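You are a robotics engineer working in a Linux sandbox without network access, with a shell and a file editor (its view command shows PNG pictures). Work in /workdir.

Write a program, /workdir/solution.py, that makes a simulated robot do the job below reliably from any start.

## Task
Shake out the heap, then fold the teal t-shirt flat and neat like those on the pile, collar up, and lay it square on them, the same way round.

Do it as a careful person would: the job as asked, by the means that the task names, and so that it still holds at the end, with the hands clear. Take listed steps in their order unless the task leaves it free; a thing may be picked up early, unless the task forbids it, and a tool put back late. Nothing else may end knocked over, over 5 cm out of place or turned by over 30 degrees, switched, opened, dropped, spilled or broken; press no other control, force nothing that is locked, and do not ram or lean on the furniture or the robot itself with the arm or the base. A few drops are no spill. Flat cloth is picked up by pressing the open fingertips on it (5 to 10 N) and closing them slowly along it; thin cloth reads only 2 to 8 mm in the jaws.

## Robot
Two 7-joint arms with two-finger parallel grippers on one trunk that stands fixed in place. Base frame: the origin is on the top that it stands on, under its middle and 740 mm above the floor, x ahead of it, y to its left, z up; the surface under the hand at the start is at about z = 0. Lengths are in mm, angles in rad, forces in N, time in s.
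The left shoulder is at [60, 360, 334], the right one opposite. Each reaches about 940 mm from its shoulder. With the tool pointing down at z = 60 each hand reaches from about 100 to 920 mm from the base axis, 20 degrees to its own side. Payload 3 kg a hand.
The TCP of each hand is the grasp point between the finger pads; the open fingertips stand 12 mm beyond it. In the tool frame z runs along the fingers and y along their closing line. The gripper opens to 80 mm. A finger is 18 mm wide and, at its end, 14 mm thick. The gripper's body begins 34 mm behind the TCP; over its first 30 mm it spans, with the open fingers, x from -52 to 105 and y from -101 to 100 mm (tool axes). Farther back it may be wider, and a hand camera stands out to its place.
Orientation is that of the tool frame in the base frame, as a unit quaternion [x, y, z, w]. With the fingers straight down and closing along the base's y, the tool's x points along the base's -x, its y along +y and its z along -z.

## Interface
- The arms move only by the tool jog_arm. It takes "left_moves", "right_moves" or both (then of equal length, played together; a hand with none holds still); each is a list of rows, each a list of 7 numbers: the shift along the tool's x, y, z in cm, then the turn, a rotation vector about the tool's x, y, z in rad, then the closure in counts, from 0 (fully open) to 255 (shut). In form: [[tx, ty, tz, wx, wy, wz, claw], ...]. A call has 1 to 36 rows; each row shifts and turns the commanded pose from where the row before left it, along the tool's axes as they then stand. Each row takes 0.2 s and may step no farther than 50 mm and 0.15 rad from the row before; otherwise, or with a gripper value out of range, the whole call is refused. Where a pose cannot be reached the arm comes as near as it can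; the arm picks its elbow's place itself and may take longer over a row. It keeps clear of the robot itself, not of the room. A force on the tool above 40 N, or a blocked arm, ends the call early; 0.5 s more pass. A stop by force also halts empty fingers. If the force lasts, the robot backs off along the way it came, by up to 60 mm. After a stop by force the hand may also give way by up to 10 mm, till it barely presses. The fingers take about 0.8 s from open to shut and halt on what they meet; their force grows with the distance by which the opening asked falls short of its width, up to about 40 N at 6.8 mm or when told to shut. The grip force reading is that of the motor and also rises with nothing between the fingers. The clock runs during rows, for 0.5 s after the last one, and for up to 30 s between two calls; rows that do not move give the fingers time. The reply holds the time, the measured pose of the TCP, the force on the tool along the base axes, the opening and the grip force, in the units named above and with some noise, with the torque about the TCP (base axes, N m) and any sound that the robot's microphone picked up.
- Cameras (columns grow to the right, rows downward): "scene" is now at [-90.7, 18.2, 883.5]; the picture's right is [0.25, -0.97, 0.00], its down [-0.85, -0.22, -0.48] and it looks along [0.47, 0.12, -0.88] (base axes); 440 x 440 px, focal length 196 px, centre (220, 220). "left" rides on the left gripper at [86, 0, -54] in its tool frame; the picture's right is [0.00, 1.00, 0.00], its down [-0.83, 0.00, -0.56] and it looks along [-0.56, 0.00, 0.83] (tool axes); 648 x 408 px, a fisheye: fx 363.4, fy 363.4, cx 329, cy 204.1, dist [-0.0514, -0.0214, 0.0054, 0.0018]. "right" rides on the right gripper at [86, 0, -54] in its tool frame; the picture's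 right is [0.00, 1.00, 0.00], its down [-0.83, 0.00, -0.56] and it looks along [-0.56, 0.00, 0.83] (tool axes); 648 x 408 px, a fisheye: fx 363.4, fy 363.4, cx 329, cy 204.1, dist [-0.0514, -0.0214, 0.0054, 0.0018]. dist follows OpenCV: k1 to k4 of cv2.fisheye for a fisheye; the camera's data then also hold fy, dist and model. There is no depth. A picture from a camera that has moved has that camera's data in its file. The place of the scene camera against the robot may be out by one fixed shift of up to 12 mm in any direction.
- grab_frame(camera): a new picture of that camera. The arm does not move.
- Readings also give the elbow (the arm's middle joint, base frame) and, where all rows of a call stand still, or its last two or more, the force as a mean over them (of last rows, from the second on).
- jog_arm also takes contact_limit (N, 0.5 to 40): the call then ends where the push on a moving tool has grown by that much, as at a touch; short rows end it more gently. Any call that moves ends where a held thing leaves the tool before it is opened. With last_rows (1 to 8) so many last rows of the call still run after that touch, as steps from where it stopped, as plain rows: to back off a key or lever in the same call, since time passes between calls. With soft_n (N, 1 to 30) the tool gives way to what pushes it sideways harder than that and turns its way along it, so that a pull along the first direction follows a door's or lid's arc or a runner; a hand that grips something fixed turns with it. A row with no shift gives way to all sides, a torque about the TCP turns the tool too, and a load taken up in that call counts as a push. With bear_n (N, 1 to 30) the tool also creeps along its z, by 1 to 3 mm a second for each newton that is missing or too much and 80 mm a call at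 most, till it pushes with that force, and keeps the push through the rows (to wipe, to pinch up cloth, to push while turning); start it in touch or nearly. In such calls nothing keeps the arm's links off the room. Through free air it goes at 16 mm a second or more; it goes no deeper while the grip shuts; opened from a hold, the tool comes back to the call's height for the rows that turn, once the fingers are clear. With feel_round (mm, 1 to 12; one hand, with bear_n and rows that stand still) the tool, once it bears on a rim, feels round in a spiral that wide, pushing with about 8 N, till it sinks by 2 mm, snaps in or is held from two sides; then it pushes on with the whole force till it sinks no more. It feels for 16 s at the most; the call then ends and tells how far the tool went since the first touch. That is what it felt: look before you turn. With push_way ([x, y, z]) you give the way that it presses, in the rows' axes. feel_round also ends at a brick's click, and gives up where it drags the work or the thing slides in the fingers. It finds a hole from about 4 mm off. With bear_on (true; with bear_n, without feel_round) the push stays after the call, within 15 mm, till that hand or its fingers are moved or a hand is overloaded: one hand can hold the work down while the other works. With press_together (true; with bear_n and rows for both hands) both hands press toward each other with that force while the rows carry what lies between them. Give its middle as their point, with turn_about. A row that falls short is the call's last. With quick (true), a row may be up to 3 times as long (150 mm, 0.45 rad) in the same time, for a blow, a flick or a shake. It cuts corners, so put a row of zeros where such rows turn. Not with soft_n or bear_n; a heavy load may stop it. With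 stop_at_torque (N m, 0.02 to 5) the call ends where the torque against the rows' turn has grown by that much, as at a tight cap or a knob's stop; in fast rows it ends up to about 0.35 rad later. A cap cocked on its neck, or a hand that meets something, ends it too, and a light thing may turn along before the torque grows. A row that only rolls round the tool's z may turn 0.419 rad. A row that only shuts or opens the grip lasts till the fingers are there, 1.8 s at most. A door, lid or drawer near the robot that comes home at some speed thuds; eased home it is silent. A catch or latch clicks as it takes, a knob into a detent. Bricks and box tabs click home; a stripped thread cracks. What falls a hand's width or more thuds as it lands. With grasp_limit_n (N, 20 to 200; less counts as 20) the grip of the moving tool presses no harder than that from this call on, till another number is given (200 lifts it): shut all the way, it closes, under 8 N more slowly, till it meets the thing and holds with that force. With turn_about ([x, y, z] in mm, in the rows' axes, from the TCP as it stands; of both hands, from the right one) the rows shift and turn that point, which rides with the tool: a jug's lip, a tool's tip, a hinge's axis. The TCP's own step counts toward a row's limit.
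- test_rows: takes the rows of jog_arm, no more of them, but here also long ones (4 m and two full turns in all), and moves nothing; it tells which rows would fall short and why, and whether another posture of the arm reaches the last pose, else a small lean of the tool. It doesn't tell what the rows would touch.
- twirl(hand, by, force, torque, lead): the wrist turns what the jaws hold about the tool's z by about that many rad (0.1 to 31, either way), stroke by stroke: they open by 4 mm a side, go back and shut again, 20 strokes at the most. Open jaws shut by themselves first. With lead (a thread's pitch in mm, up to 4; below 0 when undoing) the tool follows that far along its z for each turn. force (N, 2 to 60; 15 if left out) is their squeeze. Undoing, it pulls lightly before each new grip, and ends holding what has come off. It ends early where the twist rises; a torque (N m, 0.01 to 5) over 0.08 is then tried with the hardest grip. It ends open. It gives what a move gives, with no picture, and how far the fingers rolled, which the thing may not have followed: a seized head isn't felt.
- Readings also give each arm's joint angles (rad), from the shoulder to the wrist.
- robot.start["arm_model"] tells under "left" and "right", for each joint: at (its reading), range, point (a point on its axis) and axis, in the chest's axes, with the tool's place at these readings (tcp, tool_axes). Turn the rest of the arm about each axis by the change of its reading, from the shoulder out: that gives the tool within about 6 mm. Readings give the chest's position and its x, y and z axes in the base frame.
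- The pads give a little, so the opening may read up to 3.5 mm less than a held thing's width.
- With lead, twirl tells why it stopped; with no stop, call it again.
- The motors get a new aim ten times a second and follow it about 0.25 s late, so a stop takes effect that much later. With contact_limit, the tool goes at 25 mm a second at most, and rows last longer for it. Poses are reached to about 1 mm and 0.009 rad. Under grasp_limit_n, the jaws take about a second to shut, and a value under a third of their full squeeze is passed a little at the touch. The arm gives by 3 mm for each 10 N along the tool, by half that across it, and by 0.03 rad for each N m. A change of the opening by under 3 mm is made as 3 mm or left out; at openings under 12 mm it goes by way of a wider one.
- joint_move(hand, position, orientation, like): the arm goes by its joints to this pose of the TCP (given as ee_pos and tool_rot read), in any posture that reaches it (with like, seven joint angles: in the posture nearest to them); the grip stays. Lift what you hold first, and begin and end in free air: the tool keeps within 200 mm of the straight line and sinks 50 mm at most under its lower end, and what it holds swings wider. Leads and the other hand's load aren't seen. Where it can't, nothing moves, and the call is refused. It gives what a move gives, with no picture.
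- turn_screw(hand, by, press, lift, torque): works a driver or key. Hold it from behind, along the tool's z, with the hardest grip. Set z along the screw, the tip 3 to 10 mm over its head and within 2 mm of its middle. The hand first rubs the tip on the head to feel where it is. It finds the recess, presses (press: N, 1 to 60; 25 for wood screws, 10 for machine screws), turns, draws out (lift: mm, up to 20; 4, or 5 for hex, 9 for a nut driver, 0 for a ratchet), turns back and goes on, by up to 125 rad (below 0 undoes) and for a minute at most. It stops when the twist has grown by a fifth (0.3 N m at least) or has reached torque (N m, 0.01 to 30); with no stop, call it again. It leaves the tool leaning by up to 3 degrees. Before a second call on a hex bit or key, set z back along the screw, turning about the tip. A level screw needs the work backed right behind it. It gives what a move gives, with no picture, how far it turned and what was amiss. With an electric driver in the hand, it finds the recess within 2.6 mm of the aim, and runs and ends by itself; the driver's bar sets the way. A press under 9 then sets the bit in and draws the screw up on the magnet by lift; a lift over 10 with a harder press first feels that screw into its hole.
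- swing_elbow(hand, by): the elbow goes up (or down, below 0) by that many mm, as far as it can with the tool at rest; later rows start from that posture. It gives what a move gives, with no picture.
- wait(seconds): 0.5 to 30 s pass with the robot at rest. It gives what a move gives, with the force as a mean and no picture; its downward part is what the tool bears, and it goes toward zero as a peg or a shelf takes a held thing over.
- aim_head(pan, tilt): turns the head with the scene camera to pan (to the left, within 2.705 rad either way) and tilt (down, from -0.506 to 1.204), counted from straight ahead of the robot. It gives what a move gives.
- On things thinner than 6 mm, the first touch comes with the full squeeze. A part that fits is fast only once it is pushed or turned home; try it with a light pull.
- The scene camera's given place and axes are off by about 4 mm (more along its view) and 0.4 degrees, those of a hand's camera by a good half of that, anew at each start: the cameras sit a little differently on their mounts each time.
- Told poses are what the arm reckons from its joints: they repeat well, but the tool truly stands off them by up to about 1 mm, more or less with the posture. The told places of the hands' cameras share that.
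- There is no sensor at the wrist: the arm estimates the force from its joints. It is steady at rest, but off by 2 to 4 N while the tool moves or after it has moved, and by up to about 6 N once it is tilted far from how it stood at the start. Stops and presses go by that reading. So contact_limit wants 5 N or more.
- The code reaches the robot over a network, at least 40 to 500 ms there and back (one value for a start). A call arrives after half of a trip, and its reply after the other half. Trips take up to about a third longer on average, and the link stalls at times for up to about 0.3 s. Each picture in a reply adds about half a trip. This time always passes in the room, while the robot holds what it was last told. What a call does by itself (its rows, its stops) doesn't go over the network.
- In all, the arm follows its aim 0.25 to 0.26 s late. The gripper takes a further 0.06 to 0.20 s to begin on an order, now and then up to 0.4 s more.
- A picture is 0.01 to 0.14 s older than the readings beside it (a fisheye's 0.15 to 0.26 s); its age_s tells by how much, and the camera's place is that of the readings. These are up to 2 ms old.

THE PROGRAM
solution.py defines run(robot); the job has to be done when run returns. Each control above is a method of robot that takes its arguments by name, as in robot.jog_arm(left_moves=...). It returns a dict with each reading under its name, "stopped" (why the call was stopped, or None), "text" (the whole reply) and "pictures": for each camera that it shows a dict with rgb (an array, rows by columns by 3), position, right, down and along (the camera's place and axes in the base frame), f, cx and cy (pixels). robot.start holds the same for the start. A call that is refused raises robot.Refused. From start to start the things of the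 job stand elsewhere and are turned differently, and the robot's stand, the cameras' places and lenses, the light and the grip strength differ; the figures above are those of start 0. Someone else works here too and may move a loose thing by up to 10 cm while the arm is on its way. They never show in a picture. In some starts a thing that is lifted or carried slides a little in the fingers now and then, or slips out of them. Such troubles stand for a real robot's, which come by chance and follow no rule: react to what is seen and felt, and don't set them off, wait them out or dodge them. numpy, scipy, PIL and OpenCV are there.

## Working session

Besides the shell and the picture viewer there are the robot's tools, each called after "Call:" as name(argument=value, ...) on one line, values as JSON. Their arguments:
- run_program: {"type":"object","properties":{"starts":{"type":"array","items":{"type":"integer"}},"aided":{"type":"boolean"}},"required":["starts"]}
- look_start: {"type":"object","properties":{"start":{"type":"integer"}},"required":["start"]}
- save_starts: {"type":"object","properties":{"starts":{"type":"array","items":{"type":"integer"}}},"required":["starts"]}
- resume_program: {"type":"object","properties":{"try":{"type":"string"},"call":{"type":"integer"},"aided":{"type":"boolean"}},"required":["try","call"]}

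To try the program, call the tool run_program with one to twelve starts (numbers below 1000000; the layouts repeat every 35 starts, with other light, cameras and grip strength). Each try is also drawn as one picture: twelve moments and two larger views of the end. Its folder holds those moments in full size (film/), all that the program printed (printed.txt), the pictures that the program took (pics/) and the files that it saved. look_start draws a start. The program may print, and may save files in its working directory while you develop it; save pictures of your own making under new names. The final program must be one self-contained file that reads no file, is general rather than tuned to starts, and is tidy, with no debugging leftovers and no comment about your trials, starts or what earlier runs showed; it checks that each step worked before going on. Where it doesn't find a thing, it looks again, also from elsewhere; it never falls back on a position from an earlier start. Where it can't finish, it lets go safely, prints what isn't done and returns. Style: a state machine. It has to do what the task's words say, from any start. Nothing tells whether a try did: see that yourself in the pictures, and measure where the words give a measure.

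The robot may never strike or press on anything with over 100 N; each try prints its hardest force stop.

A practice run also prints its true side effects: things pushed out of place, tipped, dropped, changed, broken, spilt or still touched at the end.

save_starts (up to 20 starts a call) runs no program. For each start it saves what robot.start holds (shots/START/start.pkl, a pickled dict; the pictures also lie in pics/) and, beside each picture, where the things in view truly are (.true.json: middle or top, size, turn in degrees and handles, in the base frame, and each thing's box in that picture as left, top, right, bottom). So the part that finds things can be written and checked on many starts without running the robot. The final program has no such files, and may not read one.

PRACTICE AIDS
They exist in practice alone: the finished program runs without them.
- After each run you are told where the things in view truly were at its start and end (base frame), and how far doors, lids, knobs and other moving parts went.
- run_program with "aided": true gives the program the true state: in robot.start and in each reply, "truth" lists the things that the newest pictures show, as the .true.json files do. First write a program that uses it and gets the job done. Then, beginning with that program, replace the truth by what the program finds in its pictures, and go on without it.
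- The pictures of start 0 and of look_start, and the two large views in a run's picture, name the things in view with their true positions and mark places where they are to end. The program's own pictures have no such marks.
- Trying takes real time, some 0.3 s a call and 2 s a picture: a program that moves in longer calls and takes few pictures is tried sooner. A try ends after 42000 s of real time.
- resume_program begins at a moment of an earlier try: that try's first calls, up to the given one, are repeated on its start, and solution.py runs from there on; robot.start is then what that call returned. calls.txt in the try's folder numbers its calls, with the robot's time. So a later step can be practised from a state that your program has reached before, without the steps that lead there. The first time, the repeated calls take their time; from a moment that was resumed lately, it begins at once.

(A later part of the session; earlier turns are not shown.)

```bash
cd /workdir && cp -r src dev/src_037 && cat src/a_head.py src/b_vision.py
```

```text
"""Shake out the heaped t-shirt, fold it like those on the pile and lay it on them.

A state machine: each state makes one move with the cloth, looks at the result and
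names the next state. Lengths are in mm, angles in rad, all in the base frame.
"""
import collections
import contextlib
import itertools
import re

import cv2
import numpy as np
from scipy.spatial.transform import Rotation

HANDS = ("left", "right")
SIDE = {"left": 1, "right": -1}
OTHER = {"left": "right", "right": "left"}

# The shirt, lying flat. Its own frame starts in the middle of the hem and points to the collar.
BODY_WIDTH = 314
BODY_LENGTH = 432
COLLAR_WIDTH = 94
NECKLINE = (56, 62)  # depth and half width
ARMPIT = 250
CUFF = (325, 225)

# The pile and its board. The pile's frame starts in its middle and points from the collar to the fold.
PILE_SIZE = (222, 184)
PILE_TOP = 51
BOARD_SIZE = (300, 240)
BOARD_MIDDLE = (8, -4)

MOST_STEPS = 200
MOST_TROUBLES = 14


class Trouble(Exception):
    """A step did not go as planned."""


class FellShort(Trouble):
    """An arm could not follow its way."""


class Jolt(Trouble):
    """A move was stopped by what the hand felt."""


class OutOfReach(Trouble):
    """The arms have no good way to make a move."""


# ---------------------------------------------------------------- plane geometry

def heading(angle):
    return np.stack([np.cos(angle), np.sin(angle)], -1)


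def bearing(v):
    return np.arctan2(v[..., 1], v[..., 0])


def norm(v):
    return np.linalg.norm(v, axis=-1)


def unit(v):
    return v / np.maximum(norm(v), 1e-9)[..., None]


def wrap(angle, period=2 * np.pi):
    return (angle + period / 2) % period - period / 2


def to_world(frame, along, across):
    """A frame is (x, y, angle); across counts to the left of its direction."""
    frame = np.asarray(frame, float)
    along, across = np.asarray(along)[..., None], np.asarray(across)[..., None]
    return frame[..., :2] + along * heading(frame[..., 2]) + across * heading(frame[..., 2] + np.pi / 2)


def to_frame(frame, points):
    offset = np.asarray(points, float) - frame[:2]
    return np.stack([offset @ heading(frame[2]), offset @ heading(frame[2] + np.pi / 2)], -1)


def beside(frame, size, points):
    """How far points lie outside a rectangle of this size round the frame's origin."""
    return (abs(to_frame(frame, points[..., :2])) - np.divide(size, 2)).max(-1)


def slid(frame, distance, slant=0.0):
    """The frame moved to its left, by one distance or by each of many, and by a share of that ahead."""
    return np.insert(to_world(frame, slant * abs(distance), distance), 2, frame[2], -1)


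def board_under(pile):
    return np.r_[to_world(pile, *BOARD_MIDDLE), pile[2]]


# ---------------------------------------------------------------- pictures

def project(camera, points):
    """Pixels of points in space; far outside the picture for those that it cannot show."""
    offset = points - np.asarray(camera["position"])
    x, y, z = (offset @ np.asarray(camera[axis]) for axis in ("right", "down", "along"))
    radius = np.hypot(x, y) + 1e-9
    angle = np.arctan2(radius, z)
    if camera.get("model") == "fisheye":
        scale = angle * (1 + sum(k * angle ** (2 * i + 2) for i, k in enumerate(camera["dist"]))) / radius
    else:
        scale = 1 / np.maximum(z, 1e-6)
    pixels = np.stack([camera["cx"] + camera["f"] * scale * x,
                       camera["cy"] + camera.get("fy", camera["f"]) * scale * y], -1)
    return np.where((angle < 1.1)[..., None], pixels, -1e4)


def in_view(camera, pixels):
    """Which pixels lie in the picture and, for a hand's camera, clear of its open fingers."""
    rows, columns = np.shape(camera["rgb"])[:2]
    inside = ((pixels >= 1) & (pixels <= (columns - 2, rows - 2))).all(-1)
    if camera.get("model") != "fisheye":
        return inside
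    x, y = np.moveaxis((pixels - (camera["cx"], camera["cy"])) / camera["f"], -1, 0)
    return inside & ~((y > 0.21) & (abs(x) > 0.3))


class Plan:
    """Pictures redrawn as seen from straight above; columns run along x, rows along y."""

    def __init__(self, cameras, centre, reach, height=0.0, step=2.0):
        self.step = step
        self.origin = np.asarray(centre, float) - reach
        ticks = np.arange(0, 2 * reach, step)
        self.points = self.origin + np.stack(np.meshgrid(ticks, ticks), -1)
        self.rgb = np.zeros(self.points.shape[:2] + (3,), np.float32)
        self.seen = np.zeros(self.points.shape[:2], bool)
        for camera in cameras:
            pixels = project(camera, np.insert(self.points, 2, height, -1)).astype(np.float32)
            fresh = in_view(camera, pixels) & ~self.seen
            self.rgb[fresh] = cv2.remap(np.asarray(camera["rgb"], np.float32), pixels, None, cv2.INTER_LINEAR)[fresh]
            self.seen |= fresh
        self.rgb = cv2.GaussianBlur(self.rgb, (0, 0), 0.8)
        red, green, blue = self.rgb.transpose(2, 0, 1)
        self.teal = self.opened((green - red > 0.15 * (green + red) + 2) & (blue > 0.6 * green), 5)

    def disc(self, size):
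        size = 2 * int(size / self.step / 2) + 1
        return cv2.getStructuringElement(cv2.MORPH_ELLIPSE, (size, size))

    def opened(self, mask, size):
        return cv2.morphologyEx(mask.astype(np.uint8), cv2.MORPH_OPEN, self.disc(size)) > 0

    def grown(self, mask, by):
        return cv2.dilate(mask.astype(np.uint8), self.disc(2 * by)) > 0

    def area(self, mask):
        return mask.sum() * self.step ** 2

    def blobs(self, mask, least):
        """The connected parts of a mask with at least this area, largest first."""
        _, labels, stats, _ = cv2.connectedComponentsWithStats(mask.astype(np.uint8))
        sizes = stats[1:, cv2.CC_STAT_AREA] * self.step ** 2
        return [labels == i + 1 for i in np.argsort(-sizes) if sizes[i] >= least]

    def outline(self, mask):
        contours, _ = cv2.findContours(mask.astype(np.uint8), cv2.RETR_EXTERNAL, cv2.CHAIN_APPROX_NONE)
        return self.origin + self.step * max(contours, key=len)[:, 0]

    def inside(self, polygon):
        corners = np.round((polygon - self.origin) / self.step).astype(np.int32)
        return cv2.fillPoly(np.zeros(self.seen.shape, np.uint8), [corners], 1) > 0

    def hull(self, mask):
        return self.inside(cv2.convexHull(self.points[mask].astype(np.float32))[:, 0])

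    def print_on(self, mask):
        """The gears that are printed on the chest: whatever is not teal well inside a piece of cloth."""
        return self.opened(mask & ~self.teal & ~self.grown(~mask, 8), 9)

    def neck(self, pile):
        """The middle of the neck on top of a pile, in the pile's frame, found by the dark seam round it."""
        dark = np.minimum(cv2.morphologyEx(np.log(self.rgb[..., 1] + 8), cv2.MORPH_BLACKHAT, self.disc(9)), 0.1)
        across = np.arange(-54, 55, 4)
        tries = np.array(list(itertools.product(range(-130, -60), range(-40, 41), np.linspace(-0.2, 0.2, 5))))
        frames = np.c_[to_world(pile, *tries.T[:2]), pile[2] + tries[:, 2]]
        seams = to_world(frames[:, None], NECKLINE[0] * (1 - abs(across / NECKLINE[1]) ** 2.3), across)
        return tries[np.argmax(self.sample(dark, seams).mean(-1)), :2]

    def sample(self, image, points):
        index = np.clip(np.round((points - self.origin) / self.step).astype(int), 0, len(image) - 1)
        return image[index[..., 1], index[..., 0]]


def find_room(plan, cloth, board):
    """For each point of the plan, how far it lies inside the free table top; below 0 outside it."""
    ring = plan.grown(cloth, 70) & ~plan.grown(cloth, 25) & ~board & plan.seen
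    colour = np.log(cv2.GaussianBlur(plan.rgb, (0, 0), 1.0) + 8)
    top = np.median(colour[ring], 0)
    light = (colour - top).mean(-1)
    alike = plan.seen & (light > -0.55) & (norm(colour - top - light[..., None]) < 0.12 + 0.25 * norm(top - top.mean()))
    parts = plan.blobs(plan.opened(alike | plan.grown(plan.teal, 25) | board, 45), 150000)
    if not parts:
        raise Trouble("the table is not to be seen")
    bare = max(parts, key=lambda part: (part & ring).sum())
    for hole in plan.blobs(~bare, 0):
        if plan.area(hole) < 20000:
            bare |= hole
    inner, outer = (cv2.distanceTransform(m.astype(np.uint8), cv2.DIST_L2, 5) for m in (bare, ~bare))
    return plan.step * (inner - outer)


def box(frame, length, width):
    return to_world(frame, np.array([1, 1, -1, -1]) * length / 2, np.array([1, -1, -1, 1]) * width / 2)


def fit_box(points, angle):
    """Frame, length and width of the rectangle that an outline follows, turned about like angle."""
    def misfit(frame):
        local = to_frame(frame, points)
        low, high = np.percentile(local, [4, 96], axis=0)
        return np.minimum(np.minimum(abs(local - low), abs(local - high)).min(-1), 8).mean()

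    frame = min((np.array([0, 0, angle + turn]) for turn in np.radians(np.arange(-30, 30, 0.5))), key=misfit)
    local = to_frame(frame, points)
    low, high = np.percentile(local, [2, 98], axis=0)
    frame[:2] = to_world(frame, *(low + high) / 2)
    return frame, *(high - low)


class Cloth:
    """The shirt as one look shows it."""

    def __init__(self, plan, teal):
        self.plan = plan
        self.outline = plan.outline(teal)
        self.mask = plan.inside(self.outline)
        self.middle = plan.points[self.mask].mean(0)
        self.area = plan.area(self.mask)
        self.print = plan.print_on(self.mask)
        self.print_shows = plan.area(self.print) > 1500

    def tip(self, reach):
        """The point of the outline where reach is greatest, and the way in which it points."""
        tip = self.outline[np.argmax(reach)]
        near = self.plan.points[self.mask & (norm(self.plan.points - tip) < 70)]
        return tip, unit(tip - near.mean(0))

    def find_hem(self):
        """The frame of the edge that looks most like the hem with its two sides, and its misfit."""
        corners = cv2.convexHull(self.outline.astype(np.float32))[:, 0]
        pairs = np.array([(p, q) for p, q in itertools.permutations(corners, 2) if abs(norm(p - q) - BODY_WIDTH) < 45])
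        if not len(pairs):
            return None, np.inf
        frames = np.c_[pairs.mean(1), bearing(pairs[:, 0] - pairs[:, 1]) - np.pi / 2]
        misfits = self.hem_misfit(frames)
        if misfits.min() > 12:
            return None, np.inf
        frame = self.squared(frames[np.argmin(misfits)], {1: OPEN_SIDE, -1: OPEN_SIDE})
        return frame, min(misfits.min(), self.hem_misfit(frame[None])[0])

    def hem_misfit(self, frames):
        """How far the outline is, on average, from that of an open shirt's lower half at these frames."""
        sides, half = np.arange(15, 190, 25), BODY_WIDTH / 2 - 2
        stations = to_world(frames[:, None], np.r_[np.zeros(13), sides, sides],
                            np.r_[np.linspace(-half, half, 13), 0 * sides + half, 0 * sides - half])
        edge = np.where(self.mask, *(cv2.distanceTransform(m.astype(np.uint8), cv2.DIST_L2, 5) for m in (self.mask, ~self.mask)))
        misfit = np.minimum(self.plan.sample(edge, stations) * self.plan.step, 40).mean(-1)
        along, across = (grid.ravel() for grid in np.meshgrid((40, 100, 160), (-120, -60, 0, 60, 120)))
        return misfit + 5 * (~self.plan.sample(self.mask, to_world(frames[:, None], along, across))).sum(-1)

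    def side(self, frame, sign, along):
        """How far the cloth reaches out to one side of the frame at these places along it."""
        local = to_frame(frame, self.outline)
        return np.where(abs(local[:, 0] - np.asarray(along)[:, None]) < 3, sign * local[:, 1], -500).max(-1)

    def end(self, frame, sign, across):
        """Where the cloth ends (sign 1) or begins (-1) along the frame at these places across it."""
        local = to_frame(frame, self.outline)
        return sign * np.where(abs(local[:, 1] - np.asarray(across)[:, None]) < 3, sign * local[:, 0], -900).max(-1)

    def squared(self, frame, sides):
        """The frame moved to the middle of the hem and aimed at the collar.

        sides names the edges to go by, as sign: (slope, half width at the hem).
        """
        along = np.arange(30, 210, 10)
        for _ in range(3):
            lines = [sign * (straight(along, self.side(frame, sign, along)) - line) for sign, line in sides.items()]
            slope, shift = np.clip(np.mean(lines, 0), (-0.15, -40), (0.15, 40))
            hem = np.clip(np.median(self.end(frame, -1, np.arange(-60, 61, 10))), -60, 60)
            frame = np.r_[to_world(frame, hem, shift), frame[2] + np.arctan(slope)]
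        collar = self.collar(frame)
        whole = (abs(collar[0] - collar[1] - (0, COLLAR_WIDTH)) < 9).all()
        return frame + (0, 0, whole * collar[:, 1].mean() / BODY_LENGTH)

    def notch(self, among):
        """The depth of the deepest notch in a part of the outline, and the two tips beside it."""
        points = np.round(self.outline).astype(np.int32)
        corners = np.sort(cv2.convexHull(points, returnPoints=False)[:, 0])
        notches = [(0, self.outline[:2])]
        for first, last in zip(corners, np.r_[corners[1:], corners[0] + len(points)]):
            stretch = np.arange(first, last + 1) % len(points)
            if among[stretch].all():
                tips = self.outline[stretch[[0, -1]]]
                depths = to_frame(np.r_[tips[0], bearing(tips[1] - tips[0])], self.outline[stretch])[:, 1]
                notches.append((abs(depths).max(), tips))
        return max(notches, key=lambda notch: notch[0])

    def collar(self, frame):
        """The two points where the collar stands out farthest, in the frame's terms."""
        local = to_frame(frame, self.outline)
        halves = (local[(sign * local[:, 1] > 15) & (sign * local[:, 1] < 85)] for sign in (1, -1))
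        return np.array([half[np.argmax(half[:, 0])] if len(half) else (0, 0) for half in halves])


def straight(x, y):
    """Slope and offset of a line through points, heedless of a few stray ones."""
    first, second = np.triu_indices(len(x), 3)
    slope = np.median((y[second] - y[first]) / (x[second] - x[first]))
    return np.array([slope, np.median(y - slope * x)])
```

```bash
cd /workdir && cat src/c_model.py src/d_arms.py
```

```text
# ---------------------------------------------------------------- what the arms can do
# A pose is (x, y, z, yaw, lean, roll). With all angles 0 the fingers point down and close along y;
# lean tilts the tool about its closing line, camera upward, and roll tilts it across that line.

SHOULDER = {hand: np.array([60.0, 360.0 * SIDE[hand], 334.0]) for hand in HANDS}
UPPER_ARM, FOREARM, WRIST_OFFSET, WRIST_TO_TCP = 327, 393, 88, 207
WRIST_REACH = (212, 715)
NEAREST_PRESS = 250  # nearer to its shoulder than this, an arm is too stiff to press gently
TWIST_RANGE = (-2.07, 3.64)
COLUMNS = ((0, 0, 450, 38), (60, 360, 334, 72), (60, -360, 334, 72))  # post and shoulders: x, y, top, radius
LEANS = (0.0, 0.2, 0.4, -0.17, -0.35)
HAND_BALLS = np.array([[0, 0, -145, 48], [0, 0, -95, 48], [0, 68, -66, 42], [0, -68, -66, 42],
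                       [78, 0, -62, 36], [0, 0, -12, 28]], float)
BALL_RADII = np.r_[75, 72, 62, 58, 58, 56, 50, HAND_BALLS[:, 3]]
BALL_SWING = np.r_[0, 0, 30, 75, 115, 75, 0, np.zeros(len(HAND_BALLS))]
HAND_UNDERSIDE = np.array([[0, 100, -34], [0, -100, -34], [-45, 0, -34], [100, 0, -34], [0, 30, 10], [0, -30, 10]], float)
CAMERA_MOUNT = np.array([86, 0, -54.0])
ENOUGH = 40
ALIKE = (30, 30, 30, 0.2, 0.1, 0.1)  # poses that differ by less count as the same


def tool_axes(poses):
    """The tool's x, y and z in the base frame, as rows."""
    yaw, lean, roll = (np.asarray(poses, float)[..., i, None] for i in (3, 4, 5))
    ahead = np.concatenate([np.cos(yaw), np.sin(yaw), 0 * yaw], -1)
    across = np.concatenate([-np.sin(yaw), np.cos(yaw), 0 * yaw], -1)
    up = np.array([0, 0, 1.0])
    x, z = up * np.sin(lean) - ahead * np.cos(lean), -ahead * np.sin(lean) - up * np.cos(lean)
    return np.stack([x, across * np.cos(roll) + z * np.sin(roll), z * np.cos(roll) - across * np.sin(roll)], -2)


def twist_of(hand, poses):
    """How far the last joint has the tool turned, counted toward the other arm."""
    return -SIDE[hand] * (poses[..., 3] - bearing(poses[..., :2] - SHOULDER[hand][:2]))


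def arm_shape(hand, poses, obstacle):
    """Balls (x, y, z, radius) that cover the arm in these poses, and its slack to its limits in mm."""
    axes = tool_axes(poses)
    tcp, fingers, shoulder = poses[..., :3], axes[..., 2, :], SHOULDER[hand]
    flange = tcp - WRIST_TO_TCP * fingers
    out = flange - shoulder
    wrist = flange - WRIST_OFFSET * unit(out - (out * fingers).sum(-1, keepdims=True) * fingers)
    span = norm(wrist - shoulder)
    way = unit(wrist - shoulder)
    left = unit(np.cross([0, 0, 1.0], out))
    along = np.clip((span ** 2 + UPPER_ARM ** 2 - FOREARM ** 2) / (2 * span), -UPPER_ARM, UPPER_ARM)[..., None]
    elbow = shoulder + along * way + np.sqrt(UPPER_ARM ** 2 - along ** 2) * np.cross(way, left)
    bulge = -SIDE[hand] * left
    links = [shoulder + 0 * elbow, elbow, 0.67 * elbow + 0.33 * wrist, 0.33 * elbow + 0.67 * wrist + 40 * bulge,
             wrist, wrist + 72 * bulge, flange]
    centres = np.concatenate([np.stack(links, -2), tcp[..., None, :] + HAND_BALLS[:, :3] @ axes], -2)
    # The forearm swings wide where the wrist is nearly straight and the hand tilted, or the elbow tightly bent.
    bend = (np.cross(unit(wrist - elbow), fingers) * left).sum(-1)
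    swing = np.arctan2(abs((fingers * left).sum(-1)) + 0.02, bend - 0.03)
    radii = BALL_RADII + np.clip(np.maximum(swing - 0.2, (218 - span) / 10), 0, 1)[..., None] * BALL_SWING
    twist = twist_of(hand, poses)
    limits = [2 * (span - WRIST_REACH[0]), 2 * (WRIST_REACH[1] - span), 35 * (2.3 - swing),
              norm(tcp[..., :2] - shoulder[:2]) + np.maximum(tcp[..., 2] - 25, 0) - NEAREST_PRESS,
              200 * (twist - TWIST_RANGE[0]), 200 * (TWIST_RANGE[1] - twist),
              obstacle(tcp[..., None, :] + HAND_UNDERSIDE @ axes).min(-1)]
    for x, y, top, radius in COLUMNS:
        away = np.hypot(norm(centres[..., :2] - (x, y)), np.maximum(centres[..., 2] - top, 0)) - radii - radius
        limits.append(away[..., len(links) - 1 if (x, y) == tuple(shoulder[:2]) else 1:].min(-1))
    return np.concatenate([centres, radii[..., None]], -1), np.min(limits, 0)


def clearance(balls, others):
    here, there = balls[..., :3], others[..., :3]
    squares = (here ** 2).sum(-1)[..., :, None] + (there ** 2).sum(-1)[..., None, :] - 2 * here @ there.swapaxes(-1, -2)
    return (np.sqrt(np.maximum(squares, 0)) - balls[..., :, None, 3] - others[..., None, :, 3]).min((-1, -2))


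def stroke(*stops):
    """Way points of one grip, each given as (place, height, direction of the closing line).

    A way point's last number, at first 0, turns the fingertips to the left of that direction.
    """
    rows = [np.stack(np.broadcast_arrays(place[..., 0], place[..., 1], height, closing, 0), -1) for place, height, closing in stops]
    return np.stack(np.broadcast_arrays(*rows), -2)


def ways_to_hold(hand, path, turns, obstacle, held):
    """Each way of turning and leaning the hand along a stroke, as (poses, balls, slack, cost)."""
    # High up and far out, the fingers point outward to reach farther.
    out = path[..., :3] + (0, 0, WRIST_TO_TCP) - SHOULDER[hand]
    tilt = np.clip((norm(out) - 680) / 200, 0, 0.6) * np.clip((path[..., 2] - 120) / 150, 0, 1)
    # Near its shoulder, a hand that leaned back would straighten the wrist.
    far_out = np.clip((norm(out[..., :2]) - 380) / 100, 0, 1)
    for turn in turns:
        yaw = path[..., 3] + turn - np.pi / 2
        if held is None:
            twists = twist_of(hand, np.concatenate([path[..., :3], yaw[..., None]], -1))
            off_middle = -SIDE[hand] * ((twists.max(-1) + twists.min(-1)) / 2 - np.mean(TWIST_RANGE))
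            half_turns = [-np.floor(off_middle / np.pi) - more for more in (0, 1)]
        else:
            half_turns = [np.round((held[3] - yaw[..., 0]) / np.pi)]
        for half_turn, lean in itertools.product(half_turns, LEANS):
            turned = yaw + np.pi * half_turn[..., None]
            leans = lean + path[..., 4] * np.cos(turned - yaw) if path[..., 4].any() else np.maximum(lean, lean * far_out)
            tilts = leans[..., None] * (1, 0) - tilt[..., None] * heading(bearing(out) - turned)
            poses = np.concatenate([path[..., :3], turned[..., None], tilts], -1)
            balls, slack = arm_shape(hand, poses, obstacle)
            cost = 12 * abs(lean) + 25 * abs(turn) + abs(twist_of(hand, poses) - 0.5).mean(-1)
            cost -= 40 * np.minimum(leans + 0.5 * far_out, 0).min(-1)
            yield poses, balls, np.minimum(slack.min(-1), ENOUGH), cost


def best_hold(paths, obstacle, turns=None, hands=None, held=None, shunned=()):
    """The best hands, turns and leans for strokes that are played together, for many candidates.

    Gives a score for each candidate (about the least slack in mm) and each hand's poses, which
    are NaN for a hand that takes no part. turns lists for each stroke by what angles its closing
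    line may be changed; held gives the present poses of hands that already hold the cloth;
    shunned lists pinches that have failed, each as the hands' poses.
    """
    best = np.full(len(paths[0]), -np.inf)
    chosen = {hand: np.full(paths[0].shape[:-1] + (6,), np.nan) for hand in HANDS}
    for order in [hands] if hands else itertools.permutations(HANDS, len(paths)):
        options = [list(ways_to_hold(hand, path, free, obstacle, held[hand] if held else None))
                   for hand, path, free in zip(order, paths, turns or [[0]] * 2)]
        for choice in itertools.product(*options):
            poses, balls, slacks, costs = zip(*choice)
            cost = sum(costs)
            for pinch, (hand, way) in itertools.product(shunned, zip(order, poses)):
                cost = cost + 12 * (abs(way[:, 1] - pinch.get(hand, np.inf)) < ALIKE).all(-1)
            score = np.min(slacks, 0) - cost
            hopeful = np.flatnonzero(score > best)
            if len(order) == 2 and len(hopeful):
                apart = clearance(balls[0][hopeful], balls[1][hopeful]).min(-1)
                score[hopeful] = np.minimum(score[hopeful], apart - cost[hopeful])
            better = score > best
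            best[better] = score[better]
            for hand in HANDS:
                chosen[hand][better] = poses[order.index(hand)][better] if hand in order else np.nan
    return best, chosen


def search(room_for, arms_for, angles):
    """Frames on the table with their scores, best first: a coarse sweep, then tries round the best."""
    frames = np.array(list(itertools.product(np.arange(60, 780, 20), np.arange(-480, 480, 20), angles)))
    frames = frames[np.argsort(-room_for(frames))[:700]]
    scores = room_for(frames) + arms_for(frames)
    random = np.random.default_rng(0)
    for spread in (16, 8):
        best = np.repeat(frames[np.argsort(-scores)[:25]], 10, 0)
        tries = best + random.normal(0, (spread, spread, spread / 200), best.shape)
        frames, scores = np.r_[frames, tries], np.r_[scores, room_for(tries) + arms_for(tries)]
    order = np.argsort(-scores)
    return frames[order], scores[order]


# ---------------------------------------------------------------- moving the arms

PARKED = {hand: np.array([340, 540 * SIDE[hand], 380, 0.3 * SIDE[hand], 0, 0]) for hand in HANDS}
SHUT = 255
LEAST_GRIP = 0.7   # shut fingers that read no more than this are empty
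PRESS_DEPTH = 1.8  # aiming this far past the first touch presses with 5 to 8 N


def claw_for(opening):
    return round(SHUT * (1 - opening / 80))


def route(hand, start, goal, bulge):
    """Poses from start to goal in a sweep round the shoulder, bulging (outward, upward) half way."""
    ends = np.array([start, goal], float)
    offsets = ends[:, :2] - SHOULDER[hand][:2]
    ends[:, :2] = np.c_[norm(offsets), bearing(offsets)]
    share = np.linspace(0, 1, 13)[:, None]
    poses = ends[0] + share * (ends[1] - ends[0]) + 4 * share * (1 - share) * [bulge[0], 0, bulge[1], 0, 0, 0]
    poses[:, :2] = SHOULDER[hand][:2] + poses[:, :1] * heading(poses[:, 1])
    return poses


def padded(poses, before, after):
    return np.pad(poses, ((before, after), (0, 0)), "edge")


def raised(pose, by):
    return pose + np.multiply.outer(by, (0, 0, 1, 0, 0, 0))


def part(stops, start, end=None):
    return {hand: way[start:end] for hand, way in stops.items()}


class Arms:
    def __init__(self, robot, obstacle):
        self.robot, self.obstacle = robot, obstacle
        self.reading = robot.start
        self.pose = {hand: self.measured(hand) for hand in HANDS}
        self.claw = {hand: 0 for hand in HANDS}
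        self.last_pinch = {}

    def measured(self, hand):
        place = np.array(self.reading[hand + "_ee_pos"], float)
        x, y, _ = Rotation.from_quat(self.reading[hand + "_tool_rot"]).as_matrix().T
        about = bearing(place - SHOULDER[hand]) + SIDE[hand] * self.reading[hand + "_joint angles"][6]
        lean = np.arcsin(x[2])
        return np.r_[place, about + wrap(bearing(-x) - about), lean, np.arcsin(np.clip(-y[2] / np.cos(lean), -1, 1))]

    def holds(self, hand):
        return self.claw[hand] == SHUT and self.reading[hand + "_width"] > LEAST_GRIP

    def check_hold(self, hands):
        for hand in hands:
            if not self.holds(hand):
                raise Trouble(f"the {hand} hand has no cloth")

    def rows(self, hand, path, claws=None):
        """The rows that take a hand through these poses."""
        poses = np.vstack([self.pose[hand], path])
        axes = tool_axes(poses)
        shifts = np.einsum("nij,nj->ni", axes[:-1], np.diff(poses[:, :3], axis=0)) / 10
        turns = Rotation.from_matrix(axes[:-1] @ axes[1:].swapaxes(1, 2)).as_rotvec()
        closures = np.broadcast_to(self.claw[hand] if claws is None else claws, len(path))
        return [[*map(float, row), int(closure)] for row, closure in zip(np.c_[shifts, turns], closures)]

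    def rehearse(self, stops, leeway):
        """The hands that, as the robot itself tells, would fall short of these way points by more than a leeway."""
        text = self.robot.test_rows(**{hand + "_moves": self.rows(hand, way) for hand, way in stops.items()})["text"]
        misses = [max(float(shift), 200 * float(turn)) for shift, turn in re.findall(r"([\d.]+) mm and ([\d.]+) rad", text)]
        if "fall short" not in text or max(misses, default=np.inf) <= leeway:
            return []
        return [hand for hand in stops if f"{hand} hand would" in text] or list(stops)

    def play(self, paths, claws=None, **options):
        """Go through these poses, one a row, and check that the last is reached; with cloth in hand, roughly will do."""
        count = len(next(iter(paths.values())))
        moves = {hand: self.rows(hand, path, claws) for hand, path in paths.items()}
        for first in range(0, count, 36):
            last = min(first + 36, count) - 1
            self.reading = self.robot.jog_arm(**{hand + "_moves": moves[hand][first:last + 1] for hand in paths}, **options)
            stop, astray = self.reading["stopped"], False
            for hand, path in paths.items():
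                now = self.measured(hand)
                miss = max(norm(now[:3] - path[last][:3]), 200 * norm(wrap(now[3:] - path[last][3:])))
                self.claw[hand] = moves[hand][last][6]
                self.pose[hand] = now if stop or miss > 15 else np.r_[now[:3], path[last][3:]]
                astray |= miss > (60 if self.holds(hand) else 15)
            if stop:
                raise Jolt(stop) if "the tool" in stop else Trouble(stop)
            if astray:
                raise FellShort("a hand fell short of its way")

    def stand(self, hands, claws, **options):
        self.play({hand: np.tile(self.pose[hand], (len(claws), 1)) for hand in hands}, claws, **options)

    def move(self, stops, claw=None, step=46.0, rest=0):
        """Go through way points at a steady pace, both hands in time with each other."""
        ways = np.array([np.vstack([self.pose[hand], way]) for hand, way in stops.items()])
        legs = np.diff(ways, axis=1)
        rows = np.maximum(norm(legs[..., :3]) / step, abs(legs[..., 3:]).sum(-1) / 0.14).max(0)
        clock = np.r_[0, np.cumsum(rows + 1e-6)]
        ticks = np.linspace(0, clock[-1], int(np.ceil(clock[-1])) + 1)[1:]
        self.play({hand: padded(np.stack([np.interp(ticks, clock, column) for column in way.T], -1), 0, rest)
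                   for hand, way in zip(stops, ways)}, claw)

    def travel(self, goals, claw=None):
        """Bring empty hands to these poses by a way that keeps the arms clear of each other."""
        routes = {}
        for hand in HANDS:
            start = self.pose[hand]
            if hand not in goals:
                routes[hand] = [start[None]]
                continue
            routes[hand] = [route(hand, start, goals[hand], bulge) for bulge in ((0, 0), (0, 70), (70, 40), (0, 220))]
            routes[hand].append(np.r_[route(hand, start, PARKED[hand], (0, 70)), route(hand, PARKED[hand], goals[hand], (0, 70))])
        best, best_score = None, -np.inf
        for left, right in itertools.product(routes["left"], routes["right"]):
            for waits in ((0, 0), (len(right), 0), (0, len(left))):
                total = max(len(left) + waits[0], len(right) + waits[1])
                ways = {hand: padded(way, wait, total - wait - len(way)) for hand, way, wait in zip(HANDS, (left, right), waits)}
                (left_balls, left_slack), (right_balls, right_slack) = (arm_shape(h, ways[h], self.obstacle) for h in HANDS)
                slack = np.minimum(np.minimum(left_slack, right_slack), clearance(left_balls, right_balls))
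                slack -= np.minimum(np.linspace(slack[0], slack[-1], total), ENOUGH) - ENOUGH
                length = np.max([norm(np.diff(way[:, :3], axis=0)) for way in ways.values()], 0).sum()
                score = min(slack.min(), ENOUGH - 1) - length / 60
                if score > best_score:
                    best, best_score = ways, score
        self.move({hand: best[hand] for hand in goals}, claw)

    def go_upright(self, hand, pose):
        """Go to a pose by the joints, ending with the elbow above the line from shoulder to wrist."""
        inward = -SIDE[hand] * bearing(pose[:2] - SHOULDER[hand][:2])
        like = [inward, 0.0, 0.0, 2.6, -0.1, 0.3, -twist_of(hand, pose)]
        try:
            self.reading = self.robot.joint_move(hand=hand, position=pose[:3].tolist(), like=[float(q) for q in like],
                                                 orientation=Rotation.from_matrix(tool_axes(pose).T).as_quat().tolist())
        except self.robot.Refused:
            return
        self.pose[hand] = self.measured(hand)

    def straighten(self, hands):
        """The elbows wander sideways from move to move; set them upright again."""
        for hand in hands:
            if abs(self.reading[hand + "_joint angles"][2]) > 0.6:
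                self.go_upright(hand, self.pose[hand])

    def hover(self, stops):
        """Bring empty hands to their first way points; the last way to close quarters is made with upright elbows."""
        goals = {hand: stops[hand][0] if hand in stops else PARKED[hand] for hand in HANDS if not self.holds(hand)}
        if all((10 * abs(goal - self.pose[hand]) < ALIKE).all() for hand, goal in goals.items()):
            return
        gap = goals["left"][:2] - goals["right"][:2] if len(goals) == 2 else np.array([np.inf, 0])
        if norm(gap) > 220:
            self.travel(goals)
            return
        self.travel({hand: goals[hand] + np.r_[40 * SIDE[hand] * unit(gap), 0, 0, 0, 0] for hand in HANDS})
        for hand in HANDS:
            self.go_upright(hand, goals[hand])
        self.move({hand: [goals[hand]] for hand in HANDS})

    def jerk(self, hands, depth):
        """Shake what these hands hold, down and up again."""
        with contextlib.suppress(FellShort):
            self.play({hand: raised(self.pose[hand], -depth * np.array([1, 0, 1, 0, 1, 0, 0, 0])) for hand in hands}, quick=True)

    def pull_taut(self, force):
        """Draw the hands apart until the cloth between them pulls with this force."""
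        line = unit(self.pose["left"][:3] - self.pose["right"][:3])
        for _ in range(5):
            if np.subtract(self.reading["right_force"], self.reading["left_force"]) @ line / 2 < force:
                with contextlib.suppress(FellShort):
                    self.move({hand: [self.pose[hand] + np.r_[10 * SIDE[hand] * line, 0, 0, 0]] for hand in HANDS})

    def touch_down(self, stops, claw):
        """Come down toward the second way points, the last bit slowly, until each hand has touched."""
        with contextlib.suppress(Jolt):
            self.move({hand: raised(way[1], [4 + 6 * abs(way[1, 4])]) for hand, way in stops.items()}, claw, step=30.0)
        hands = list(stops)
        for _ in range(5):
            try:
                self.play({hand: raised(self.pose[hand], -0.3 * np.arange(1, 37)) for hand in hands}, contact_limit=6)
            except Jolt as touch:
                hands = [hand for hand in hands if f"{hand} hand" not in str(touch)]
            if not hands:
                return
        raise Trouble("the fingers found nothing to press on")

    def pinch(self, stops, opening, thickness=LEAST_GRIP):
        """Press the open fingertips on the cloth and close along it; once more if that gathers too little."""
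        claw, empty = claw_for(opening), stops
        self.last_pinch = {hand: way[1] for hand, way in stops.items()}
        self.hover(stops)
        for again in (False, True):
            if again:
                self.let_go({hand: raised(self.pose[hand], [15]) for hand in empty}, opening)
            self.touch_down(empty, claw)
            depths = (PRESS_DEPTH + 0.6 * again) * np.array([0.3, 0.7, 1, 1, 1, 1, 1, 1])
            try:
                self.play({hand: raised(self.pose[hand], -depths) for hand in empty}, np.pad(np.linspace(claw, SHUT, 4), (3, 1), "edge"))
            except Jolt:
                self.stand(empty, [SHUT] * 3)
            empty = {hand: way for hand, way in empty.items() if self.reading[hand + "_width"] <= thickness}
            if not empty:
                break
        self.check_hold(stops)

    def let_go(self, stops, opening=28):
        """Open the fingers a little and leave by these way points, as far as the arms can."""
        self.stand(stops, [claw_for(opening)])
        with contextlib.suppress(FellShort):
            self.move(stops, step=35.0)

    def release(self, hands):
        """Open these hands where they are and lift them clear."""
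        self.let_go({hand: raised(self.pose[hand], [max(200 - self.pose[hand][2], 0)]) for hand in hands}, 40)
```

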